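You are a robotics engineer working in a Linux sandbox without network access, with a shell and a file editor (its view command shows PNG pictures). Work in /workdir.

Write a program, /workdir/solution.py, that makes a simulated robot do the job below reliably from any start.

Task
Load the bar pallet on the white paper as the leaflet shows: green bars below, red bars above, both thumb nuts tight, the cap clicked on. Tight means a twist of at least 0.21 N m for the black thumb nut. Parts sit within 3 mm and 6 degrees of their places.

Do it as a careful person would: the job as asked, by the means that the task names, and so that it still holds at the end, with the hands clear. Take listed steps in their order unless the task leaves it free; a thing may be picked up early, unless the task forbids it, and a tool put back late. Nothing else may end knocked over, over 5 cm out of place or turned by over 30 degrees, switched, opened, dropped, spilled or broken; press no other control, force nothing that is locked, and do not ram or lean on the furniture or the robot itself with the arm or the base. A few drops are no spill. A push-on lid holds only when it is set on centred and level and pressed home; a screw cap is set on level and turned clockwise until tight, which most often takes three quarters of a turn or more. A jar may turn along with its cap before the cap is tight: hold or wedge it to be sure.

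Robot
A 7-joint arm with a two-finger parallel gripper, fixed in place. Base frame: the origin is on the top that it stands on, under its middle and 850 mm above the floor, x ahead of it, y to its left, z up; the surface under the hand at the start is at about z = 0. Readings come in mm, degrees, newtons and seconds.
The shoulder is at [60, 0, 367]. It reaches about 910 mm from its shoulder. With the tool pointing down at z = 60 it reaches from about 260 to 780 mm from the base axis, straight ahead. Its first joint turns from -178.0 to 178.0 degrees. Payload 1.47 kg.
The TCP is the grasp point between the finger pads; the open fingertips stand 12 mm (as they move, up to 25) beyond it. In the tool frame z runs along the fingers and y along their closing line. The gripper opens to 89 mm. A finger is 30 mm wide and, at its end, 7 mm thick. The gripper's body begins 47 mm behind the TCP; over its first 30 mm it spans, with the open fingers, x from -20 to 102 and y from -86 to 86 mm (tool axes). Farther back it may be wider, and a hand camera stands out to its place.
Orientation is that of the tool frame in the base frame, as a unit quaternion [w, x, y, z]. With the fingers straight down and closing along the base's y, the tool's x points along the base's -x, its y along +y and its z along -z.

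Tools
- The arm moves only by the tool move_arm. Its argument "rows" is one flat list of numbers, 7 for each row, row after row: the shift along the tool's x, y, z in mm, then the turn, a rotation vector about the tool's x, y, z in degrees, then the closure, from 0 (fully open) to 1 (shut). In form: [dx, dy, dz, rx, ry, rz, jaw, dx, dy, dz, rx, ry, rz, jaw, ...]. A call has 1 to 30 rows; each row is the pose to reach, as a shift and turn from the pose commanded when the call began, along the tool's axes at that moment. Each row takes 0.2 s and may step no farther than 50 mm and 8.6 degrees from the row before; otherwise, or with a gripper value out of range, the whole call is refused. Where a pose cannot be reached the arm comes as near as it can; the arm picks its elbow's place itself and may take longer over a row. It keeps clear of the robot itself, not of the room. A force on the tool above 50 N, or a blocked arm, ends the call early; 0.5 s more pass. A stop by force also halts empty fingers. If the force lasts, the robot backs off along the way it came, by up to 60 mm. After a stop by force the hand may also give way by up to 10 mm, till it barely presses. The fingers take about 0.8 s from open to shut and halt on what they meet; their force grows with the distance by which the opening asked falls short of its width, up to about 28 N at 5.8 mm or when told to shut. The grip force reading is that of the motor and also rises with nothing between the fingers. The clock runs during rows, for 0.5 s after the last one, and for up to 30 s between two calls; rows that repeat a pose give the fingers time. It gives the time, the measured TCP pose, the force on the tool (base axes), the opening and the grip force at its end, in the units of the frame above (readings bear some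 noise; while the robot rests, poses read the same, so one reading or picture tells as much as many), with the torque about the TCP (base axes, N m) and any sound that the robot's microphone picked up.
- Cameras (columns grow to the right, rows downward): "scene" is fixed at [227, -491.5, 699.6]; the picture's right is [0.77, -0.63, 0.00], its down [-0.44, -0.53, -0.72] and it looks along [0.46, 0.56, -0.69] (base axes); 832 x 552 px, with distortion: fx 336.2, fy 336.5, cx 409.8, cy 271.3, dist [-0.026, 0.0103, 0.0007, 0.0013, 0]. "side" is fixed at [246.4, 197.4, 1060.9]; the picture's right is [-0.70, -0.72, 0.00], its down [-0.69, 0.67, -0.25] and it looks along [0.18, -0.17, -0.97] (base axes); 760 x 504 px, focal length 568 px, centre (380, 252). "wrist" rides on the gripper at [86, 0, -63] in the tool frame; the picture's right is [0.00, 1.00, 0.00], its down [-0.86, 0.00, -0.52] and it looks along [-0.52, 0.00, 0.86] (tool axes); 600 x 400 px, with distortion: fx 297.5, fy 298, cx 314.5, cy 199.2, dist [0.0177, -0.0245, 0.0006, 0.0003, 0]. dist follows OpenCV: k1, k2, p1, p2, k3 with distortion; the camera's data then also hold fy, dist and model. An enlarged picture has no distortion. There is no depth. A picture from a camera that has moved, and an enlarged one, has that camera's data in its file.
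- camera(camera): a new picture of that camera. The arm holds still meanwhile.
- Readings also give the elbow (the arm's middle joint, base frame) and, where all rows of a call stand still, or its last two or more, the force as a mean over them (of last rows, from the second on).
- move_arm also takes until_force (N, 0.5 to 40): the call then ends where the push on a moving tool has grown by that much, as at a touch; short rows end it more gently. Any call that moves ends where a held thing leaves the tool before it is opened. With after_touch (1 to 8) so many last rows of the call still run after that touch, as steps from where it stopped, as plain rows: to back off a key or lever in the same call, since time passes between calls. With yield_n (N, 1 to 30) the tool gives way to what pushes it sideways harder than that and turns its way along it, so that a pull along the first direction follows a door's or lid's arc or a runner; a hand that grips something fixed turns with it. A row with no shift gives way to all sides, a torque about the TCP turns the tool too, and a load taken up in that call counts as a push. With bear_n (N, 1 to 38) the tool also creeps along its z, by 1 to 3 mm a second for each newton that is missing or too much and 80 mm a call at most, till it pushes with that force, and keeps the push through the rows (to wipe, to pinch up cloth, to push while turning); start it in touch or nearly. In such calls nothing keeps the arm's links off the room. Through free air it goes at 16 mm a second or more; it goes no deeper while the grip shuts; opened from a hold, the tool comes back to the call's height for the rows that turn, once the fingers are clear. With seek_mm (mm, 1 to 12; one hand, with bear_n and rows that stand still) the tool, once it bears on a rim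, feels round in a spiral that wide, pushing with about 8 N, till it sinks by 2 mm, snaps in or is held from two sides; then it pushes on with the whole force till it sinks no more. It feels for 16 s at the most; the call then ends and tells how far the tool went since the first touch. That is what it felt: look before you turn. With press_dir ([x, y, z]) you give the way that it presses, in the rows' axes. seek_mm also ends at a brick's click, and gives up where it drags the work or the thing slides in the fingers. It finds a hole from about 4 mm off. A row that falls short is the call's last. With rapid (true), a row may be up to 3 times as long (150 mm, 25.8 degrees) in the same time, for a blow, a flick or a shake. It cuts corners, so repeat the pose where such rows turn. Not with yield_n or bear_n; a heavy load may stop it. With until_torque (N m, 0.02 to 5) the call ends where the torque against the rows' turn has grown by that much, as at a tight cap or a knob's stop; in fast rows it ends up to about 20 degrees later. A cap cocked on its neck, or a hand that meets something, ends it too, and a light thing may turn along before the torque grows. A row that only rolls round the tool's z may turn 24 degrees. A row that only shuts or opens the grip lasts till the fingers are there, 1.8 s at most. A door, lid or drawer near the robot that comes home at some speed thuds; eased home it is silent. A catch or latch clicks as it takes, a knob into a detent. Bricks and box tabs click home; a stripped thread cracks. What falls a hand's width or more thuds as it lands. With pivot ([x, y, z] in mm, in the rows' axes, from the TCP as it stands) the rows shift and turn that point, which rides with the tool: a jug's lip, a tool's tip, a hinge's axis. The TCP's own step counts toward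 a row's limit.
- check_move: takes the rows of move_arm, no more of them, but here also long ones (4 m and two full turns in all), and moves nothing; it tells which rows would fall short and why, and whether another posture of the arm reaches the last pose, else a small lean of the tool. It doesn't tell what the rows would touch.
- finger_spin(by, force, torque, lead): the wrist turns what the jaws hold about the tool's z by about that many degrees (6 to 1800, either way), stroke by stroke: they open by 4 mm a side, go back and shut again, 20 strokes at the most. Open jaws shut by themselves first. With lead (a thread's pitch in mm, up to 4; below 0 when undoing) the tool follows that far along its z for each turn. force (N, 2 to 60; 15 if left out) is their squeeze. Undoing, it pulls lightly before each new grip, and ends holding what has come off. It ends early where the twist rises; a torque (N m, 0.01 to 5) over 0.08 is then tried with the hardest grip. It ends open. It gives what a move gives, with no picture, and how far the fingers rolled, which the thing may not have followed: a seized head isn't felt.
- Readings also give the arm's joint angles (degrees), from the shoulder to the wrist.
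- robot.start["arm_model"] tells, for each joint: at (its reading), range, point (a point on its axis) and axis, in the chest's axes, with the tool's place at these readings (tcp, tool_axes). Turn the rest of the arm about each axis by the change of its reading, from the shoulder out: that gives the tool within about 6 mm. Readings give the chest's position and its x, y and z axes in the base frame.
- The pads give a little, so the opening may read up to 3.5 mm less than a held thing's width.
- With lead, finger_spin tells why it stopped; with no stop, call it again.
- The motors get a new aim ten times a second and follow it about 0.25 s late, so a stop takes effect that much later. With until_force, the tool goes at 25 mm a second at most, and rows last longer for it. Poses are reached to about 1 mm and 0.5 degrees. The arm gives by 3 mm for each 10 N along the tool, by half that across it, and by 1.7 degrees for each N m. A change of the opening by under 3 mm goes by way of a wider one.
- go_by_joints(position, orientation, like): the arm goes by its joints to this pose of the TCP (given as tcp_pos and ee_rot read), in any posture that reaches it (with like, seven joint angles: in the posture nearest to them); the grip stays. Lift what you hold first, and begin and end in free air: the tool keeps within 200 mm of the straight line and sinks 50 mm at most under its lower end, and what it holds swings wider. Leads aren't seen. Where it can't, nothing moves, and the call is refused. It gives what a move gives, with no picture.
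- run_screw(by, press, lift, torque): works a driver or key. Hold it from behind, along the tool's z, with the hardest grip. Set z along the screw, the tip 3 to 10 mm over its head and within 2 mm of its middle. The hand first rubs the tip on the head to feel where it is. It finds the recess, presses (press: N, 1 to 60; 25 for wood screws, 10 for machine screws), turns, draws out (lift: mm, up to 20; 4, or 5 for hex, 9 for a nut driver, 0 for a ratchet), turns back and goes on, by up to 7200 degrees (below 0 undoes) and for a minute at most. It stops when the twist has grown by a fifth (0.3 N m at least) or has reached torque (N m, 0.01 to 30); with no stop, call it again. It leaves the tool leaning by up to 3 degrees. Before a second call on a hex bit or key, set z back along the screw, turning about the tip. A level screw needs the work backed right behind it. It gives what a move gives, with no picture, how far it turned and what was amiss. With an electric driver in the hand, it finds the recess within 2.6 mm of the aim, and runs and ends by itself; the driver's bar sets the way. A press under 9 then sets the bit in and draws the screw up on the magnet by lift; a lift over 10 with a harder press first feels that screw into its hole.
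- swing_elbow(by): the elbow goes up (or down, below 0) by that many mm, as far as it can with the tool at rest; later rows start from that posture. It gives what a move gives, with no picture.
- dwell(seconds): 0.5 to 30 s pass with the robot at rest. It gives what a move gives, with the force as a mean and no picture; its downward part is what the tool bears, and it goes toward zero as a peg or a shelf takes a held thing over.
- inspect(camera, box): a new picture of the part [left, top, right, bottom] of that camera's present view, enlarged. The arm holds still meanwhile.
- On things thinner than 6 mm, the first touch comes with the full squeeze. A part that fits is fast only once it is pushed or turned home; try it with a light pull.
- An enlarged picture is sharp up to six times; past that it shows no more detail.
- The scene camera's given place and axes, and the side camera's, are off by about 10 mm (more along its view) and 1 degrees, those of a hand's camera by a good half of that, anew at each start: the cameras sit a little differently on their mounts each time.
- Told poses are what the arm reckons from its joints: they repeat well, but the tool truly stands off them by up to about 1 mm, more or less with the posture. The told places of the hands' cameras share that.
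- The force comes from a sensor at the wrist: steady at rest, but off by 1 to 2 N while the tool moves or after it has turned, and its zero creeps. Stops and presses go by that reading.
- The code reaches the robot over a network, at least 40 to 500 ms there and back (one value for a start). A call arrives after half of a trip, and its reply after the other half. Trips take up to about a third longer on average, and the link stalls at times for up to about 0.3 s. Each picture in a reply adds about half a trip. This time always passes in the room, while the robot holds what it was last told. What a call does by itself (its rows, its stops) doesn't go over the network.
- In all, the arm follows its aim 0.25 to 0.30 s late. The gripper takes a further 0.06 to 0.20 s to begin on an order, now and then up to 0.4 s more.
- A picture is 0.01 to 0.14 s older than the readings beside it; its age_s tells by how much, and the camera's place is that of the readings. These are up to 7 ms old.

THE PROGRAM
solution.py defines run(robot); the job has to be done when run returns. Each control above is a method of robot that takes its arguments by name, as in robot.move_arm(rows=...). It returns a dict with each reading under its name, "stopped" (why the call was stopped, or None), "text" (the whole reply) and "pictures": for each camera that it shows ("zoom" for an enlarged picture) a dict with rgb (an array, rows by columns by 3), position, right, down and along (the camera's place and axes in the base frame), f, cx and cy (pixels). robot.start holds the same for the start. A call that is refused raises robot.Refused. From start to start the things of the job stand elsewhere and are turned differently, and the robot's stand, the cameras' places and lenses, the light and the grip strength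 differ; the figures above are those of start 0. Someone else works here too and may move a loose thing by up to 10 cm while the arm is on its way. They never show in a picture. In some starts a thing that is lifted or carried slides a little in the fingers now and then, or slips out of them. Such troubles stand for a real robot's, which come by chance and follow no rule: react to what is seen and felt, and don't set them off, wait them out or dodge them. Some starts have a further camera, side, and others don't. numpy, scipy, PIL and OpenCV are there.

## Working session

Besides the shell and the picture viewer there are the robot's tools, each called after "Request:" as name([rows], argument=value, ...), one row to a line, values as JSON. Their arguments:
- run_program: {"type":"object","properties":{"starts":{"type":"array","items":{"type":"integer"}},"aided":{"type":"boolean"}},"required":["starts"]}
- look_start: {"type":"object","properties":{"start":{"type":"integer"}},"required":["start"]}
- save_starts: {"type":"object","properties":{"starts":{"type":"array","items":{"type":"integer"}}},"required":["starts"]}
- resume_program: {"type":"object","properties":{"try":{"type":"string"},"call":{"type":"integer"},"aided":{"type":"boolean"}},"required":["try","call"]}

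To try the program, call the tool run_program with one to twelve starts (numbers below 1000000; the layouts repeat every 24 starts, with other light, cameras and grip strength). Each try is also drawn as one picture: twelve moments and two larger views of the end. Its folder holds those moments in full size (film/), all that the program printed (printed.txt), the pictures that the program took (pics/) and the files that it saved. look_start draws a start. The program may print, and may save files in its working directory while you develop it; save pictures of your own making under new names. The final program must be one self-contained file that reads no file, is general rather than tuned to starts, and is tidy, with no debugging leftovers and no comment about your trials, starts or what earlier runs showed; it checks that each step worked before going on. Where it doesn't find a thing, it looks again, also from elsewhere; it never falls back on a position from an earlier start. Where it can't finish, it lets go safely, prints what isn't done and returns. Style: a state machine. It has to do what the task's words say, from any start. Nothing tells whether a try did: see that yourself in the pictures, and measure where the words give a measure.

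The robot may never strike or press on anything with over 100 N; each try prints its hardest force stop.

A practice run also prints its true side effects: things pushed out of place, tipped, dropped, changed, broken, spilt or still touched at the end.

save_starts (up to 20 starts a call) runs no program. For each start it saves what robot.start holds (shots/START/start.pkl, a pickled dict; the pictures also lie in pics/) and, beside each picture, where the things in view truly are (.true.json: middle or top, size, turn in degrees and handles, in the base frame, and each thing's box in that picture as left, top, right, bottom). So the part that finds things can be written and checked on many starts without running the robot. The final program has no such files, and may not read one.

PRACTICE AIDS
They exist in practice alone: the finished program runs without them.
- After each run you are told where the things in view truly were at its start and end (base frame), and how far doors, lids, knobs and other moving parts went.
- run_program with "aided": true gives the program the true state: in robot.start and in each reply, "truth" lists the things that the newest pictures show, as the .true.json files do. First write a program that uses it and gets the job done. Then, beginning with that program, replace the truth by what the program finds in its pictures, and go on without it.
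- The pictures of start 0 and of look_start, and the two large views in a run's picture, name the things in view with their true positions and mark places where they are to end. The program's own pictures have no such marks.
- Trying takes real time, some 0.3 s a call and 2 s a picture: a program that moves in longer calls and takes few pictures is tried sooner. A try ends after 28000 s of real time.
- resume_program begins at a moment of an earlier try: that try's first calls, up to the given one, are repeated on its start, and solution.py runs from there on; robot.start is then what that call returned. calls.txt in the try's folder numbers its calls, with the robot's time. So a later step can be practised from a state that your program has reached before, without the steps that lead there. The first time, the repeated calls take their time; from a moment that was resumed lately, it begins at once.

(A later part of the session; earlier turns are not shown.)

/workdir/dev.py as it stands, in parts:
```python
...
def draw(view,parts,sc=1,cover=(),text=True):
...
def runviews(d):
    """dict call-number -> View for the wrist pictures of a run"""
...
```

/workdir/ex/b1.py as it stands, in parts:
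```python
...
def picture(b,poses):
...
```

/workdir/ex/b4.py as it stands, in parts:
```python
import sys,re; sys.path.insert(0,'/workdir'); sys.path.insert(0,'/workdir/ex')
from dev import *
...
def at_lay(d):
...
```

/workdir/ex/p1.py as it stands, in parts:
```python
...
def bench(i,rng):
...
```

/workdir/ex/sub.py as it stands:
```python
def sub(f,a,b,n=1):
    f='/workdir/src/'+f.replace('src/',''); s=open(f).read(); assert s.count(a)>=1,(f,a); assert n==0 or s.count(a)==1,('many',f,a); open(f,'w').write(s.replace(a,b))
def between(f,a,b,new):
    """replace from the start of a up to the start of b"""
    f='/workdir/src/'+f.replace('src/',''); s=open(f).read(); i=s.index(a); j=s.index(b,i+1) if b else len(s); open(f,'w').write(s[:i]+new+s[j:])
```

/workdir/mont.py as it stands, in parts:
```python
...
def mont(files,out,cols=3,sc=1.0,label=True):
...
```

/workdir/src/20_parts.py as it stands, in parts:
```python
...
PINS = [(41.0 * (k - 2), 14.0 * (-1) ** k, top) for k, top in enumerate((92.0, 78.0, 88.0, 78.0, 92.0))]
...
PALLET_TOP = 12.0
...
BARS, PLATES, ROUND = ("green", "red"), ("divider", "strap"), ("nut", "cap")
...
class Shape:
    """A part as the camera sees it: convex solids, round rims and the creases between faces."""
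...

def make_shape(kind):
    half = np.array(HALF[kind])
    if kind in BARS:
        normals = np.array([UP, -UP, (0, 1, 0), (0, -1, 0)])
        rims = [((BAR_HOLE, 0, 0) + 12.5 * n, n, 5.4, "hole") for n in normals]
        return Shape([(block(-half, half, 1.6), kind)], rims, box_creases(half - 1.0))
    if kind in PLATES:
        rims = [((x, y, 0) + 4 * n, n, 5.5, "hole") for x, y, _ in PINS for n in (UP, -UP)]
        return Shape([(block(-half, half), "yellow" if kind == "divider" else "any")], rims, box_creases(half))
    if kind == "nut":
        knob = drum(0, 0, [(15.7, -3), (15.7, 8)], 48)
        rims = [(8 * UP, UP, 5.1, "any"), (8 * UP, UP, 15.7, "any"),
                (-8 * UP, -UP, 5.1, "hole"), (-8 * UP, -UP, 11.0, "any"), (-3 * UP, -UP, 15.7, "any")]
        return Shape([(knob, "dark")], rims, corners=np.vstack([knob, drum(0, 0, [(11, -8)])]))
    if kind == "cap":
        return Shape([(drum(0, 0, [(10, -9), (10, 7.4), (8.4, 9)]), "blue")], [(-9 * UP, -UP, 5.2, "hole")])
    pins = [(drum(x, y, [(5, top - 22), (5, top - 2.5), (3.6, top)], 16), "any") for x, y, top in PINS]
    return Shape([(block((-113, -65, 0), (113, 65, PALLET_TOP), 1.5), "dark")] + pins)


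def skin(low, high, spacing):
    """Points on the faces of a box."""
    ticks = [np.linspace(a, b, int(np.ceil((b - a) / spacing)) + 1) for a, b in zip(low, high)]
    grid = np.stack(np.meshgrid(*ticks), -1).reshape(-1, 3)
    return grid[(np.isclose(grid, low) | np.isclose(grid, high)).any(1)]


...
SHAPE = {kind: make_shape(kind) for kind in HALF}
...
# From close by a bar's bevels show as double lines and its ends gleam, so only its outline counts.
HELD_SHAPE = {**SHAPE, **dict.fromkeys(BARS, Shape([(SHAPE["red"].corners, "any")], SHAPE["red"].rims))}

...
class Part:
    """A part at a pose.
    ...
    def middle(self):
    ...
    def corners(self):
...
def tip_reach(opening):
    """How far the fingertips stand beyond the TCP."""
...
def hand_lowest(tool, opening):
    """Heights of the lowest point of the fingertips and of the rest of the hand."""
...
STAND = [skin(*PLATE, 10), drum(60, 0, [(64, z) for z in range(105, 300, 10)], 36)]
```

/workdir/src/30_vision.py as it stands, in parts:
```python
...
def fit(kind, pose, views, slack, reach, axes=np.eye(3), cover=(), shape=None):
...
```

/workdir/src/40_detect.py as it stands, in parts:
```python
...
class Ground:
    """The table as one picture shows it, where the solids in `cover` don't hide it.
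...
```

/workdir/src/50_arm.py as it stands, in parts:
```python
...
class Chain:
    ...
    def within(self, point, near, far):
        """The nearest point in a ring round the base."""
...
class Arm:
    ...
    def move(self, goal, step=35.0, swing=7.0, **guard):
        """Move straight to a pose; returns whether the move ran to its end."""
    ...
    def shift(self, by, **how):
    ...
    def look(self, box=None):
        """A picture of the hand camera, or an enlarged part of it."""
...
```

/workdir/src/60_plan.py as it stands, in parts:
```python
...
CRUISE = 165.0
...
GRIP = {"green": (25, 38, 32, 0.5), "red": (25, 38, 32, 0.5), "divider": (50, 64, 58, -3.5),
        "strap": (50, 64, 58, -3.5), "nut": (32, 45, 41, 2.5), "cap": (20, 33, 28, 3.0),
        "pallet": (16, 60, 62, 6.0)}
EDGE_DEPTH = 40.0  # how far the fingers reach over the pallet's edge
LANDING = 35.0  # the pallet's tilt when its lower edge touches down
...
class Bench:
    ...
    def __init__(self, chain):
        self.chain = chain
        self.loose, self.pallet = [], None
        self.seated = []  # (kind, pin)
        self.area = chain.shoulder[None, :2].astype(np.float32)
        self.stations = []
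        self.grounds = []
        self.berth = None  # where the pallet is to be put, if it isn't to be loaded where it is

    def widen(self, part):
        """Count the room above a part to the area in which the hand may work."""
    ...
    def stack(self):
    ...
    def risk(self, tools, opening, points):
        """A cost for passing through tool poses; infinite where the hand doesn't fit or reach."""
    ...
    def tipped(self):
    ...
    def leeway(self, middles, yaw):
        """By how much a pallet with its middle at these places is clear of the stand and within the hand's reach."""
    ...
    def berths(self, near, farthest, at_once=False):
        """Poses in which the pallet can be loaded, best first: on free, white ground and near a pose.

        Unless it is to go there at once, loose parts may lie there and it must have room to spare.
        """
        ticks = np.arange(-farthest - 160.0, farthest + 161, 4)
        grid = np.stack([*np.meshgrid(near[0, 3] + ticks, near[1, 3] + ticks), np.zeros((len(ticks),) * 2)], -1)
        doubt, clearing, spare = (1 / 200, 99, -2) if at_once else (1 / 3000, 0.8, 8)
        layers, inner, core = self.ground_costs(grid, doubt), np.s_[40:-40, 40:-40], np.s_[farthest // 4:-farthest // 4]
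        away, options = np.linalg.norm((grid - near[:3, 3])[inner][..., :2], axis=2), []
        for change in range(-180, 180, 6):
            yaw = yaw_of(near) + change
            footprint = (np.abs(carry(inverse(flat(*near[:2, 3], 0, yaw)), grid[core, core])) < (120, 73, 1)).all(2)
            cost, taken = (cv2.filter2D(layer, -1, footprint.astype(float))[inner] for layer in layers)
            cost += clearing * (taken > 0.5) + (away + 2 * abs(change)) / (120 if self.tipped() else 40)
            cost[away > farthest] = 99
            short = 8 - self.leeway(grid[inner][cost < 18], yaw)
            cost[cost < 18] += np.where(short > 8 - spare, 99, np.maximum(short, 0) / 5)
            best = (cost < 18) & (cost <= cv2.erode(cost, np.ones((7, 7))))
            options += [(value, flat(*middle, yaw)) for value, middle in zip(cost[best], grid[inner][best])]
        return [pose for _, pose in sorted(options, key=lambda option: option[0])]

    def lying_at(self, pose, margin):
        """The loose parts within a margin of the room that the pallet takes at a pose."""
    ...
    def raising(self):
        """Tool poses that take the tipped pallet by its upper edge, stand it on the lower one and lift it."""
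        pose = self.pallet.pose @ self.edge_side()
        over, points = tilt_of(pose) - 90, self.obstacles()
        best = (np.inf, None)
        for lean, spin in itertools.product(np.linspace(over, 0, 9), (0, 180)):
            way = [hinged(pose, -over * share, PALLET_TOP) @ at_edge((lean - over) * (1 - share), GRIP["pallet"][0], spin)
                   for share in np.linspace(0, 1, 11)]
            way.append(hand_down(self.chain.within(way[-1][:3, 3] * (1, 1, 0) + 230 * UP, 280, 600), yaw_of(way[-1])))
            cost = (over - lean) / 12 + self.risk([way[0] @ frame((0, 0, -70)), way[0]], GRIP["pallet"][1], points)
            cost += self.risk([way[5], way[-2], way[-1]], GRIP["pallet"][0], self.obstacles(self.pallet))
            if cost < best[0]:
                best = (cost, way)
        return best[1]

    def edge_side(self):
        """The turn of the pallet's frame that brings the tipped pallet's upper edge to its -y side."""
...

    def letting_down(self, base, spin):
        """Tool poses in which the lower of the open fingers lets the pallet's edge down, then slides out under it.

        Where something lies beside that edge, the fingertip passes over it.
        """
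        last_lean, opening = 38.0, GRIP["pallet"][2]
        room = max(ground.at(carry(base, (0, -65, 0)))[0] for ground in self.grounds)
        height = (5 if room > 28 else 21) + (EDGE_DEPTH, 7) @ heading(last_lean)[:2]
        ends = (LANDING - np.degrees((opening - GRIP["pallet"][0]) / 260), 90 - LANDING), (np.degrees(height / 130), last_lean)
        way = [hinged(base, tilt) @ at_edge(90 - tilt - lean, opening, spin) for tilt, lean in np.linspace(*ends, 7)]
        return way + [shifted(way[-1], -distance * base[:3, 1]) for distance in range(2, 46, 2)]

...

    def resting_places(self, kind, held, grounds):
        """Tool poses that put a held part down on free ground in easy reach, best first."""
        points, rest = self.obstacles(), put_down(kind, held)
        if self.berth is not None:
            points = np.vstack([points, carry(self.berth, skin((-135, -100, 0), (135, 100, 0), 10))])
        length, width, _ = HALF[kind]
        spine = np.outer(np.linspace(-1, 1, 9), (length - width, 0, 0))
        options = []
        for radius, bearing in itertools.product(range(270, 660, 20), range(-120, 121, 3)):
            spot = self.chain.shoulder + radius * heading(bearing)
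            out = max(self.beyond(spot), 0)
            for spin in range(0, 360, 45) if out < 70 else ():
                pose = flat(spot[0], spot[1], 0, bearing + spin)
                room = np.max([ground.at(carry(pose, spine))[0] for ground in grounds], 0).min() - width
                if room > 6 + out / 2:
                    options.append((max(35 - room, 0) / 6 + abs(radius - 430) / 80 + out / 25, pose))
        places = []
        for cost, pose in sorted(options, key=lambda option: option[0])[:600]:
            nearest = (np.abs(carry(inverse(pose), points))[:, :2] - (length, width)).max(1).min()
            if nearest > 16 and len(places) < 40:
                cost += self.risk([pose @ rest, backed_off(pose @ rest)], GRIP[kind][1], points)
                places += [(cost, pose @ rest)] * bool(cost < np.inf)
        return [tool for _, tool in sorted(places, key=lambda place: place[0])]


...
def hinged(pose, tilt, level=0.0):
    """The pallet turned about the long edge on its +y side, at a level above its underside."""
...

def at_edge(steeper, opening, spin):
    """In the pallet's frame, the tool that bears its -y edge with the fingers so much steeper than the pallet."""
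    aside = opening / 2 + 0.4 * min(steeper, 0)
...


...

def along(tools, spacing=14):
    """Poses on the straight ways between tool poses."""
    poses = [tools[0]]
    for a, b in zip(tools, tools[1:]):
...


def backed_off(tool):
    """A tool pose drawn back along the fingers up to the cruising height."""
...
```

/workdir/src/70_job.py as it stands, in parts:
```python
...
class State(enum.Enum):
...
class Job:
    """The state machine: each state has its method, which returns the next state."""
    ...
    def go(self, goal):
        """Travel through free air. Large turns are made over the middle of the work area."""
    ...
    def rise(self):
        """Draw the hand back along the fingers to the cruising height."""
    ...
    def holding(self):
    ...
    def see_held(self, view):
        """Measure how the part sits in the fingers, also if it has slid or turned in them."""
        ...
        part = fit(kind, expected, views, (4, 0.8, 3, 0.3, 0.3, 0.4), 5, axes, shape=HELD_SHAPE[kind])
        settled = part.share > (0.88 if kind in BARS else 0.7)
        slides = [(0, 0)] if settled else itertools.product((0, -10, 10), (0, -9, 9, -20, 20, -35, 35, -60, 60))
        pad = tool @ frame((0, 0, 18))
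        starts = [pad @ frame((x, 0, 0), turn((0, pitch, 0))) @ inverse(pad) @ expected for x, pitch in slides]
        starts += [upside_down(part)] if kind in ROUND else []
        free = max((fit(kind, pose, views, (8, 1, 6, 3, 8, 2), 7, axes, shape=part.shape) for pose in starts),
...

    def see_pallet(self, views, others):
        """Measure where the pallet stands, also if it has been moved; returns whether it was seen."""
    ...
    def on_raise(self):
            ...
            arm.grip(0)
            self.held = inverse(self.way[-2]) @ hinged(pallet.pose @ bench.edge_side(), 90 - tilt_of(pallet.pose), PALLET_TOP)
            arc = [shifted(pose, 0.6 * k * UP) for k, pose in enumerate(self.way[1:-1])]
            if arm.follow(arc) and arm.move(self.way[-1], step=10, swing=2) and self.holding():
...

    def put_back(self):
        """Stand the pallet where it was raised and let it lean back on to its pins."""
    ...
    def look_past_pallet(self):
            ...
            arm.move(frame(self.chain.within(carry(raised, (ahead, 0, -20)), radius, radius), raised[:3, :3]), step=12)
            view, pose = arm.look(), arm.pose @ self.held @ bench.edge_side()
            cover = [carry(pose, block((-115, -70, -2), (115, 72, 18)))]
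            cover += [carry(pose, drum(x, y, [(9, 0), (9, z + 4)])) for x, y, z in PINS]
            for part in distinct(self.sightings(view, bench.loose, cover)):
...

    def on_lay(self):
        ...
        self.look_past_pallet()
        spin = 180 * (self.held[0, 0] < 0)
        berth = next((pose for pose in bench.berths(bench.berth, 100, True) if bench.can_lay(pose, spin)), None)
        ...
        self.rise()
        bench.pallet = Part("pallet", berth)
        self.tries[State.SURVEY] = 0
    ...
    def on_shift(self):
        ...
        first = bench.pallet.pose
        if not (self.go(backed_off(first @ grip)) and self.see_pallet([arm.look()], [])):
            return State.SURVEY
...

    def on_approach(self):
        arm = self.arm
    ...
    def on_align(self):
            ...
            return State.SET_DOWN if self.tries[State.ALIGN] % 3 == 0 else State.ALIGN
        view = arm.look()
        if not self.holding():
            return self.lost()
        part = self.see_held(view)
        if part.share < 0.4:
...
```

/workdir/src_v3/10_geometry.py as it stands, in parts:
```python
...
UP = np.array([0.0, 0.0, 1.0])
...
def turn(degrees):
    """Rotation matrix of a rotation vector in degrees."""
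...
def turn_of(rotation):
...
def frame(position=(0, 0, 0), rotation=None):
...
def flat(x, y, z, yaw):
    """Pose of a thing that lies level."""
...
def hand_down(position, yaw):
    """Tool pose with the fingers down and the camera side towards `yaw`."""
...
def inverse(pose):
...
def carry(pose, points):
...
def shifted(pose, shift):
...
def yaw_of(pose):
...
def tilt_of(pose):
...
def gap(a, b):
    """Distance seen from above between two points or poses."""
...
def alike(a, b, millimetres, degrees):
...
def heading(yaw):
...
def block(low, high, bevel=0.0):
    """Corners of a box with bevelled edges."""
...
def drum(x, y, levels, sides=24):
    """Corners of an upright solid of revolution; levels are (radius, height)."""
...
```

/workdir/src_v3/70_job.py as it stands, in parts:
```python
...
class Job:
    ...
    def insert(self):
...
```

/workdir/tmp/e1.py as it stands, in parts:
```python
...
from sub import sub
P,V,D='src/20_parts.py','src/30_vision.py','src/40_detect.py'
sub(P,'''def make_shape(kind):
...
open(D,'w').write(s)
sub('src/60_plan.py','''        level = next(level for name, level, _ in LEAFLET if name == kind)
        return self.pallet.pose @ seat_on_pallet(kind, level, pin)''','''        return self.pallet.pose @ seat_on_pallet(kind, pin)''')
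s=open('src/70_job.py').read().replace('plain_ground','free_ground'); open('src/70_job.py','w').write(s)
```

View /workdir/tmp/a.png

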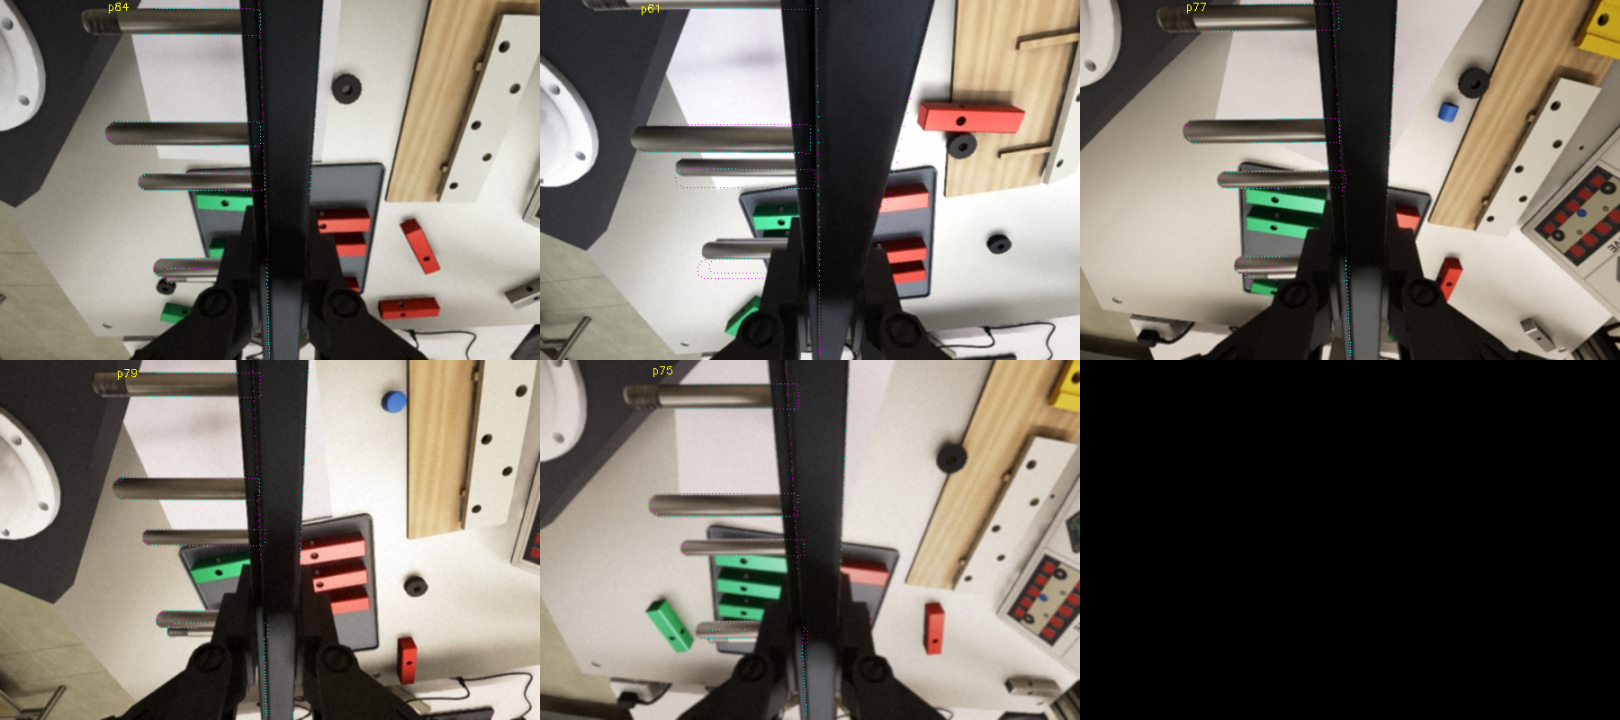

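```bash
cd /workdir
cat > tmp/e.py <<'E'
import sys; sys.path.insert(0,'/workdir/ex')
from sub import *
P,J,S='src/60_plan.py','src/70_job.py','src/20_parts.py'
sub(S,'''def make_shape(kind):''','''def pallet_shape(foot):
    """The pallet with its pins from a height up."""
    pins = [(drum(x, y, [(5, foot(top)), (5, top - 2.5), (3.6, top)], 16), "any") for x, y, top in PINS]
    return Shape([(block((-113, -65, 0), (113, 65, PALLET_TOP), 1.5), "dark")] + pins)


def make_shape(kind):''')
sub(S,'''def pallet_shape(foot):
    """The pallet with its pins from a height up."""
    pins = [(drum(x, y, [(5, foot(top)), (5''','''def pallet_shape(length):
    """The pallet with so much of the upper end of its pins."""
    pins = [(drum(x, y, [(5, top - length), (5''')
between(S,'    pins = [(drum(x, y, [(5, top - 22)','\n\ndef skin','    return pallet_shape(22)\n')
sub(S,'''HELD_SHAPE = {**SHAPE, **dict.fromkeys(BARS, Shape([(SHAPE["red"].corners, "any")], SHAPE["red"].rims))}''',
'''HELD_SHAPE = {**SHAPE, **dict.fromkeys(BARS, Shape([(SHAPE["red"].corners, "any")], SHAPE["red"].rims)),
              "pallet": pallet_shape(60)}''')
sub(P,"(1 / 200, 99, -2)","(1 / 600, 99, -2)")
between(P,"    def letting_down(self","    def resting_places",'''    def edge_grip(self, spin):
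        """The tipped pallet's pose in a hand that holds its upper edge."""
        return inverse(self.edge_side() @ at_edge(0, spin))

    def laying(self, berth, held):
        """Tool poses that lay the pallet on a berth: above it, with the lower edge down, and slid out from under it.

        The lower finger stays shallow as it slides out, or it would push the pallet and the paper away.
        """
        base = berth @ self.edge_side()
        tool, outward = hinged(base, LANDING) @ self.edge_side() @ inverse(held), -base[:3, 1]
        return shifted(tool, 35 * outward + 42 * UP), tool, shifted(tool, 52 * outward - 9 * UP)

    def can_lay(self, berth, held, but=()):
        points = np.vstack(STAND + [part.points for part in self.loose if part not in but])
        return self.risk(self.laying(berth, held), GRIP["pallet"][2], points) < 6

    def over_pin(self, tool):
        return frame(self.chain.within(tool[:3, 3] + 90 * UP, 235, 680), tool[:3, :3])

    def pin_grip(self, berth):
        """In the pallet's frame, a tool pose at the middle pin that has room both here and on a berth, or None."""
        x, y, _ = PINS[2]
        tips = max([55.0] + [part.corners[:, 2].max() - self.pallet.middle[2] + 3 for part in self.stack()])
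        points = np.vstack(STAND + [part.points for part in self.loose])
        grips = [hand_down((x, y, tips + tip_reach(10)), yaw) for yaw in (0, 180)]
        costs = [self.risk([self.over_pin(self.pallet.pose @ grip), self.pallet.pose @ grip, berth @ grip], 36, points)
                 for grip in grips]
        return grips[np.argmin(costs)] if min(costs) < np.inf else None

    def find_berth(self):
        """Where the pallet has to be put before it is loaded; None if it can stay."""
        pose = self.pallet.pose
        if self.tipped():
            return next((berth for berth in self.berths(pose, 160) for spin in (0, 180)
                         if self.can_lay(berth, self.edge_grip(spin), self.lying_at(berth, 14))), None)
        if self.leeway(self.pallet.middle, yaw_of(pose)) > (-4 if self.seated else 2):
            return None
        return next((berth for berth in self.berths(pose, 120)[:20] if self.pin_grip(berth) is not None), None)

''')
sub(P,'at_edge((lean - over) * (1 - share), GRIP["pallet"][0], spin)','at_edge((over - lean) * (1 - share), spin)')
between(P,"def at_edge(","def along(tools",'''def at_edge(askew, spin):
    """In the pallet's frame, the tool that grips its -y edge with the fingers at an angle to it."""
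    width = GRIP["pallet"][0]
    return (frame((0, -65, 0), turn((askew - 90, 0, 0)))
            @ flat(0, 0.4 * askew - width / 2, EDGE_DEPTH - tip_reach(width), spin))


''')
sub(J,'''            self.held = inverse(self.way[-2]) @ hinged(pallet.pose @ bench.edge_side(), 90 - tilt_of(pallet.pose), PALLET_TOP)
''','''            self.held = bench.edge_grip(180 * ((pallet.pose @ bench.edge_side())[:3, 0] @ arm.aim[:3, 0] < 0))
''')
sub(J,'''            view, pose = arm.look(), arm.pose @ self.held @ bench.edge_side()
            cover = [carry(pose, block((-115, -70, -2), (115, 72, 18)))]
''','''            view = arm.look()
            pose = self.see_held(view).pose
            cover = [carry(pose, block((-115, -68, -2), (115, 68, 18)))]
''')
between(J,"        spin = 180 * (self.held[0, 0] < 0)","        bench.pallet = Part(\"pallet\", berth)",'''        berth = next((pose for pose in bench.berths(bench.berth, 100, True) if bench.can_lay(pose, self.held)), None)
        if berth is None or not self.holding():
            return self.put_back()
        above, tool, out = bench.laying(berth, self.held)
        upright = hand_down(self.chain.within(tool[:3, 3] * (1, 1, 0) + 230 * UP, 330, 600), yaw_of(tool))
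        if (arm.move(upright, step=12, swing=4) and arm.move(above, step=5, swing=2, until_force=12)
                and arm.move(shifted(tool, 16 * UP), step=5, until_force=6)):
            arm.move(shifted(tool, -10 * UP), step=2, until_force=4)
        early = arm.pose[2, 3] - tool[2, 3] > 22
        if early and self.holding():
            arm.move(above, step=8)
            arm.move(upright, step=8, swing=3)
        if early or not self.holding():
            return self.put_back()
        self.held = None
        arm.grip(GRIP["pallet"][2])
        arm.move(out, step=2, until_force=15)
        arm.shift((CRUISE - arm.aim[2, 3]) * UP, step=20)
''')
between(J,"        if not (self.go(backed_off(first @ grip))","    def on_approach",'''        if not (self.go(bench.over_pin(first @ grip)) and self.see_pallet([arm.look()], [])):
            return State.SURVEY
        if not alike(first, bench.pallet.pose, 8, 4):
            return State.CHOOSE
        arm.grip(36)
        tool, goal = bench.pallet.pose @ grip, bench.berth @ grip
        if arm.move(shifted(tool, 45 * UP), step=15) and arm.move(tool, step=5, until_force=6):
            arm.grip(0)
        if 5 < arm.opening < 14:
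            arm.shift(9 * UP, step=3, until_force=18)
            arm.move(shifted(goal, (arm.aim[2, 3] - goal[2, 3]) * UP), step=4, swing=1.5, until_force=15)
            arm.move(shifted(goal, -5 * UP), step=2, until_force=6)
            pose = arm.pose @ inverse(grip)
            bench.pallet = Part("pallet", flat(*pose[:2, 3], min(first[2, 3], 0), yaw_of(pose)))
        arm.grip(36)
        self.rise()
        self.tries[State.SURVEY] = 0
        return State.SURVEY

''')
E
python3 tmp/e.py; cat > ex/b7.py <<'E'
import sys,re,types; sys.path.insert(0,'/workdir'); sys.path.insert(0,'/workdir/ex')
from b4 import *
ims=[]
for d in sys.argv[1:]:
    b,_,LV=at_lay(d); V=runviews('runs/'+d); LV=[v for v in V.values() if v.dist.any() and abs(v.opening-15.7)<1][:3]
    j=Job.__new__(Job); j.bench=b; j.target=b.pallet; j.arm=types.SimpleNamespace(pose=LV[0].tool)
    j.held=h0=b.edge_grip(180*((b.pallet.pose@b.edge_side())[:3,0]@LV[0].tool[:3,0]<0))
    if d.endswith('30'): b.loose.append(Part('nut',frame((327,176,8))))
    for v in LV:
        j.arm.pose=v.tool; t=time.time(); P=j.see_held(v); pose=P.pose
        print(d,round(P.share,2),round(P.score),(carry(j.held@b.edge_side(),(0,-65,6))-carry(h0@b.edge_side(),(0,-65,6))).round(1),turn_of(j.held@inverse(h0)).round(1),'%.1fs'%(time.time()-t))
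        cover=[carry(pose,block((-115,-68,-2),(115,68,18)))]+[carry(pose,drum(x,y,[(9,0),(9,z+4)])) for x,y,z in PINS]
        b.grounds.append(Ground(v,cover+[p.points for p in b.loose]))
    B=b.berths(b.home,100,True); berth=next((p for p in B if b.can_lay(p,j.held)),None)
    print('   home',b.home[:2,3].round(),round(yaw_of(b.home)),'n',len(B),berth is not None and (berth[:2,3].round(),round(yaw_of(berth)),b.leeway(berth[:3,3],yaw_of(berth)).round(),np.round(hand_lowest(b.laying(berth,j.held)[2],62))))
    ims.append(picture(b,[b.home]+[berth]*(berth is not None)))
mont(ims,'tmp/a.png',3,1.2)
E
python3 ex/b7.py 019_start30 019_start32 019_start36 019_start40 019_start45
```

```text
019_start30 0.81 251 [-0.4  0.3  3.5] [ 0.1 -0.2  0.2] 0.1s
019_start30 0.83 264 [-0.6  0.   4. ] [ 0.1 -0.2  0.3] 0.1s
019_start30 0.84 244 [-0.1 -0.   3.1] [ 0.1 -0.3  0.3] 0.0s
   home [269. 161.] 132 n 14 (array([217., 237.]), 102, np.float64(5.0), array([22., 29.]))
019_start32 0.75 209 [ -0.9   0.1 -12. ] [-2.3 35.4 -2. ] 0.8s
019_start32 0.8 230 [ -0.6   0.3 -14. ] [-2.4 35.3 -1.9] 0.1s
019_start32 0.78 190 [ -0.4   0.3 -13.8] [-2.4 35.3 -1.9] 0.0s
   home [245. 182.] 113 n 33 (array([265., 130.]), -31, np.float64(5.0), array([14., 13.]))
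019_start36 0.79 235 [0.4 0.4 3.3] [0.  0.1 0.2] 0.0s
019_start36 0.8 241 [0.2 0.4 3. ] [0.2 0.  0.2] 0.0s
019_start36 0.8 210 [0.5 0.3 3. ] [ 0.3 -0.1  0.2] 0.0s
   home [238. 185.] 117 n 35 (array([234., 185.]), 117, np.float64(8.0), array([23., 29.]))
019_start40 0.86 274 [ 1.3 -0.7  5.8] [-0.1 -0.3 -0.1] 0.0s
019_start40 0.84 263 [ 1.3 -0.7  6.3] [-0.  -0.6 -0.1] 0.0s
019_start40 0.8 224 [ 1.5 -0.5 10.4] [ 0.1 -1.   0.1] 0.0s
   home [268. 153.] 122 n 45 (array([268., 153.]), 140, np.float64(15.0), array([26., 33.]))
019_start45 0.85 268 [2.6 0.3 1.3] [ 0.1 -0.5  0. ] 0.0s
019_start45 0.81 251 [1.6 0.3 3.6] [ 0.1 -0.4  0.2] 0.0s
019_start45 0.83 237 [1.6 0.5 3.3] [ 0.3 -0.3  0.2] 0.0s
   home [266. 147.] 143 n 64 (array([266., 147.]), 143, np.float64(8.0), array([23., 29.]))
```

```bash
cd /workdir && cat > tmp/e1.py <<'E'
import sys,re,types; sys.path.insert(0,'/workdir'); sys.path.insert(0,'/workdir/ex')
from b4 import *
V=runviews('runs/019_start32'); LV=[v for v in V.values() if v.dist.any() and abs(v.opening-15.7)<1][:3]
SH=HELD_SHAPE['pallet']; SHAPE['pallet']=SH; v=LV[1]; ims=[]
held=max((inverse(at_edge(0,s)) for s in (0,180)),key=lambda h:-(v.tool@h)[:3,2]@heading(45))
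for name,h in (('same',held),('half',held@flat(0,0,0,180))):
    pad=v.tool@frame((0,0,5)); exp=v.tool@h; R=[]
    for x in (-20,0,20):
      for z in (-10,0,10):
        for p in (-20,-10,0,10,20,30,40):
            P=fit('pallet',pad@frame((x,0,z),turn((0,p,0)))@inverse(pad)@exp,[v],(8,1,6,1,8,1),7,v.tool[:3,:3],shape=SH); R.append(P)
    R.sort(key=lambda p:-p.score)
    for P in R[:4]:
        H=inverse(v.tool)@P.pose; print(name,round(P.share,2),round(P.score),(H[:3,3]-h[:3,3]).round(1),turn_of(H@inverse(h)).round(1))
    ims.append(draw(v,R[:1]))
ims.append(cv2.imread('runs/019_start32/film/04_104s.png') if 0 else ims[0]*0)
import glob
f=sorted(glob.glob('runs/019_start32/film/*.png')); print(f)
ims[2]=cv2.resize(cv2.imread(f[3]),(600,400))
mont(ims,'tmp/a.png',3,.9)
E
python3 tmp/e1.py
```

```text
same 0.78 271 [ 8.6 -1.2  9.5] [ 0.3 14.3  0.4]
same 0.84 248 [ 35.2   0.8 -21.3] [-1.2 35.3 -1. ]
same 0.76 208 [ 31.6  -0.6 -14.5] [-0.  42.4  0.2]
same 0.75 201 [ 34.9   1.1 -23.3] [-0.9 41.4 -0.6]
half 0.77 234 [49.9 -0.1  3. ] [-0.6 35.9  0.2]
half 0.69 175 [ 52.1  -0.5 -21.5] [ 0.2 44.9  0.5]
half 0.64 174 [38.9 -2.2  1.4] [-0.2 29.4  0.3]
half 0.63 151 [2.8 0.6 0.2] [-0.2 35.6 -0.2]
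['runs/019_start32/film/00_0s.png', 'runs/019_start32/film/01_11s.png', 'runs/019_start32/film/02_30s.png', 'runs/019_start32/film/03_60s.png', 'runs/019_start32/film/04_81s.png', 'runs/019_start32/film/05_98s.png', 'runs/019_start32/film/06_119s.png', 'runs/019_start32/film/07_142s.png', 'runs/019_start32/film/08_169s.png', 'runs/019_start32/film/09_213s.png', 'runs/019_start32/film/10_250s.png', 'runs/019_start32/film/11_285s.png']
```

View /workdir/tmp/a.png

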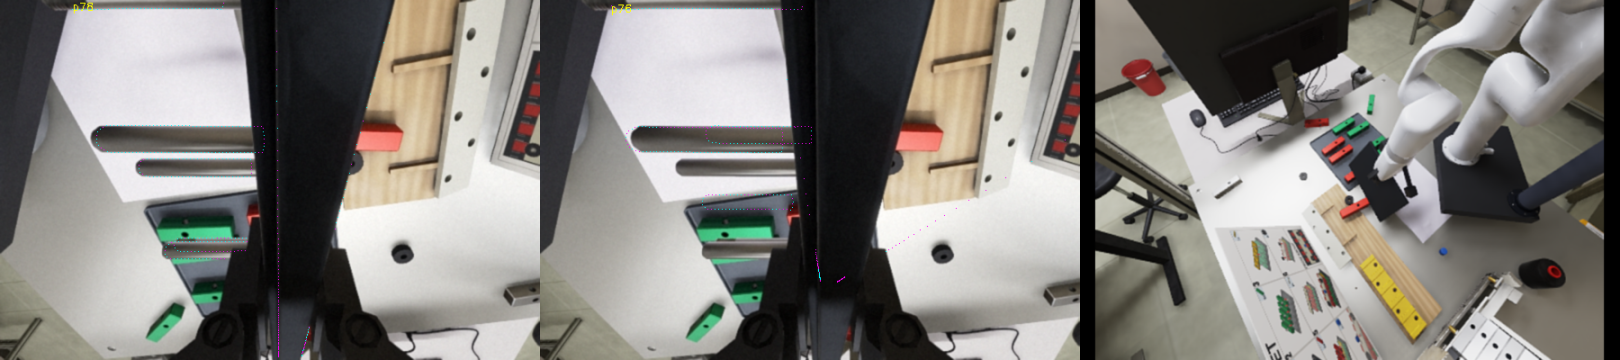

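```bash
cd /workdir && cat > tmp/e.py <<'E'
import sys; sys.path.insert(0,'/workdir/ex')
from sub import *
P,J,S='src/60_plan.py','src/70_job.py','src/20_parts.py'
sub(J,'''        settled = part.share > (0.88 if kind in BARS else 0.7)
        slides = [(0, 0)] if settled else itertools.product((0, -10, 10), (0, -9, 9, -20, 20, -35, 35, -60, 60))
        pad = tool @ frame((0, 0, 18))
''','''        settled = part.share > (0.88 if kind in BARS else 0.7)
        pitches = (0, -7, 7, -14, 14) if kind == "pallet" else (0, -9, 9, -20, 20, -35, 35, -60, 60)
        slides = [(0, 0)] if settled else itertools.product((0, -10, 10), pitches)
        pad = tool @ frame((0, 0, 18))
''')
sub(P,"        self.berth = None  # where the pallet is to be put, if it isn't to be loaded where it is\n",
"        self.berth = None  # where the pallet is to be put, if it isn't to be loaded where it is\n        self.home = None  # the place on the paper for a pallet that had tipped over\n")
between(P,"        if self.tipped():\n            return next((berth for berth in self.berths(pose, 160)","            return None\n        return next((berth for berth in self.berths(pose, 120)",'''        if self.tipped():
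            self.home = next((berth for berth in self.berths(pose, 160) for spin in (0, 180)
                              if self.can_lay(berth, self.edge_grip(spin), self.lying_at(berth, 14))), None)
            return self.home
        if self.home is not None and gap(self.home, pose) > 50 and not self.seated:
            pose = self.home
        elif self.leeway(self.pallet.middle, yaw_of(pose)) > (-4 if self.seated else 2):
''')
E
python3 tmp/e.py; python3 ex/b7.py 019_start32; ./build.sh; cat ex/smoke.py | head -20
```

```text
019_start32 0.75 206 [-0.1 -1.4 -1.1] [-1.7  7.9  0.3] 0.4s
019_start32 0.72 187 [-0.7 -1.4 -0.8] [-1.8  8.   0.3] 0.0s
019_start32 0.77 193 [-6.2 -2.9  6. ] [-1.5 15.6  0.1] 0.4s
   home [245. 182.] 113 n 48 False
2084 solution.py
import sys; sys.path.insert(0,'/workdir')
from dev import *
V=runviews('runs/010_start0'); s=start(0)
class R:
    start=s
    class Refused(Exception): pass
j=Job(R); j.arm.mount[:]=V[8].mount
j.arm.zoom=lambda v,p,sz: v
j.arm.shift=lambda *a,**k: True
b=j.bench; b.stations=[np.array([373.,-105,15]),np.array([470.,172,0])]
views=[V[n] for n in (8,11,14,17,20,23)]; seen=[]
t=time.time()
for v in views: seen+=j.sightings(v,seen)
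j.calibrate(views,seen); j.take_stock(views,seen); print(time.time()-t,[(p.kind,round(p.share,2),round(p.agreed,2)) for p in j.parts_seen])
t=time.time(); print(j.choose(),j.target.middle,time.time()-t)
j.target=min(b.loose,key=lambda p:gap(p.middle,(335,33))); j.arm.look=lambda:V[27]
p=j.look_closely(V[27]); print(p.middle,p.share,len(b.loose))
c,g=b.plan(p,V[27].tool,[]); j.held=inverse(g); j.target=p
def at(n):
    x,y,z,w=Rotation.from_matrix(V[n].tool[:3,:3]).as_quat(); j.arm.reading=dict(s,tcp_pos=V[n].tool[:3,3],ee_rot=[w,x,y,z]); return V[n]
```

```bash
cd /workdir && cat > tmp/e.py <<'E'
import sys; sys.path.insert(0,'/workdir/ex')
from sub import *
P,J,S='src/60_plan.py','src/70_job.py','src/20_parts.py'
sub(J,'''        pitches = (0, -7, 7, -14, 14) if kind == "pallet" else (0, -9, 9, -20, 20, -35, 35, -60, 60)
        slides = [(0, 0)] if settled else itertools.product((0, -10, 10), pitches)
''','''        slides = [(0, 0)] if settled else itertools.product((0, -10, 10), (0, -9, 9, -20, 20, -35, 35, -60, 60))
''')
sub(J,'''            view = arm.look()
            pose = self.see_held(view).pose
            cover = [carry(pose, block((-115, -68, -2), (115, 68, 18)))]
''','''            view, pose = arm.look(), arm.pose @ self.held
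            cover = [carry(pose, block((-115, -72, -2), (115, 72, 18)))]
''')
between(S,'def pallet_shape(length)','def make_shape','')
sub(S,'    return pallet_shape(22)\n','''    pins = [(drum(x, y, [(5, top - 22), (5, top - 2.5), (3.6, top)], 16), "any") for x, y, top in PINS]
    return Shape([(block((-113, -65, 0), (113, 65, PALLET_TOP), 1.5), "dark")] + pins)
''')
sub(S,''',
              "pallet": pallet_shape(60)}''','}')
sub(J,"tool[2, 3] > 22","tool[2, 3] > 25")
E
python3 tmp/e.py; sed -i 's/P=j.see_held(v); pose=P.pose/pose=v.tool@j.held/; /print(d,round(P.share/d; s/(-115,-68,-2),(115,68,18)/(-115,-72,-2),(115,72,18)/' ex/b7.py;  python3 ex/b7.py 019_start30 019_start32 019_start36 019_start40 019_start45; ./build.sh; grep -n -B1 -A3 "pins = \[(drum" src/20_parts.py
```

```text
   home [269. 161.] 132 n 13 (array([217., 237.]), 102, np.float64(5.0), array([21., 27.]))
   home [245. 182.] 113 n 44 (array([245., 182.]), 113, np.float64(10.0), array([21., 27.]))
   home [238. 185.] 117 n 37 (array([234., 185.]), 117, np.float64(8.0), array([21., 27.]))
   home [268. 153.] 122 n 45 (array([268., 153.]), 140, np.float64(15.0), array([21., 27.]))
   home [266. 147.] 143 n 63 (array([266., 147.]), 143, np.float64(8.0), array([21., 27.]))
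2076 solution.py
49-        return Shape([(drum(0, 0, [(10, -9), (10, 7.4), (8.4, 9)]), "blue")], [(-9 * UP, -UP, 5.2, "hole")])
50:    pins = [(drum(x, y, [(5, top - 22), (5, top - 2.5), (3.6, top)], 16), "any") for x, y, top in PINS]
51-    return Shape([(block((-113, -65, 0), (113, 65, PALLET_TOP), 1.5), "dark")] + pins)
52-
53-
```

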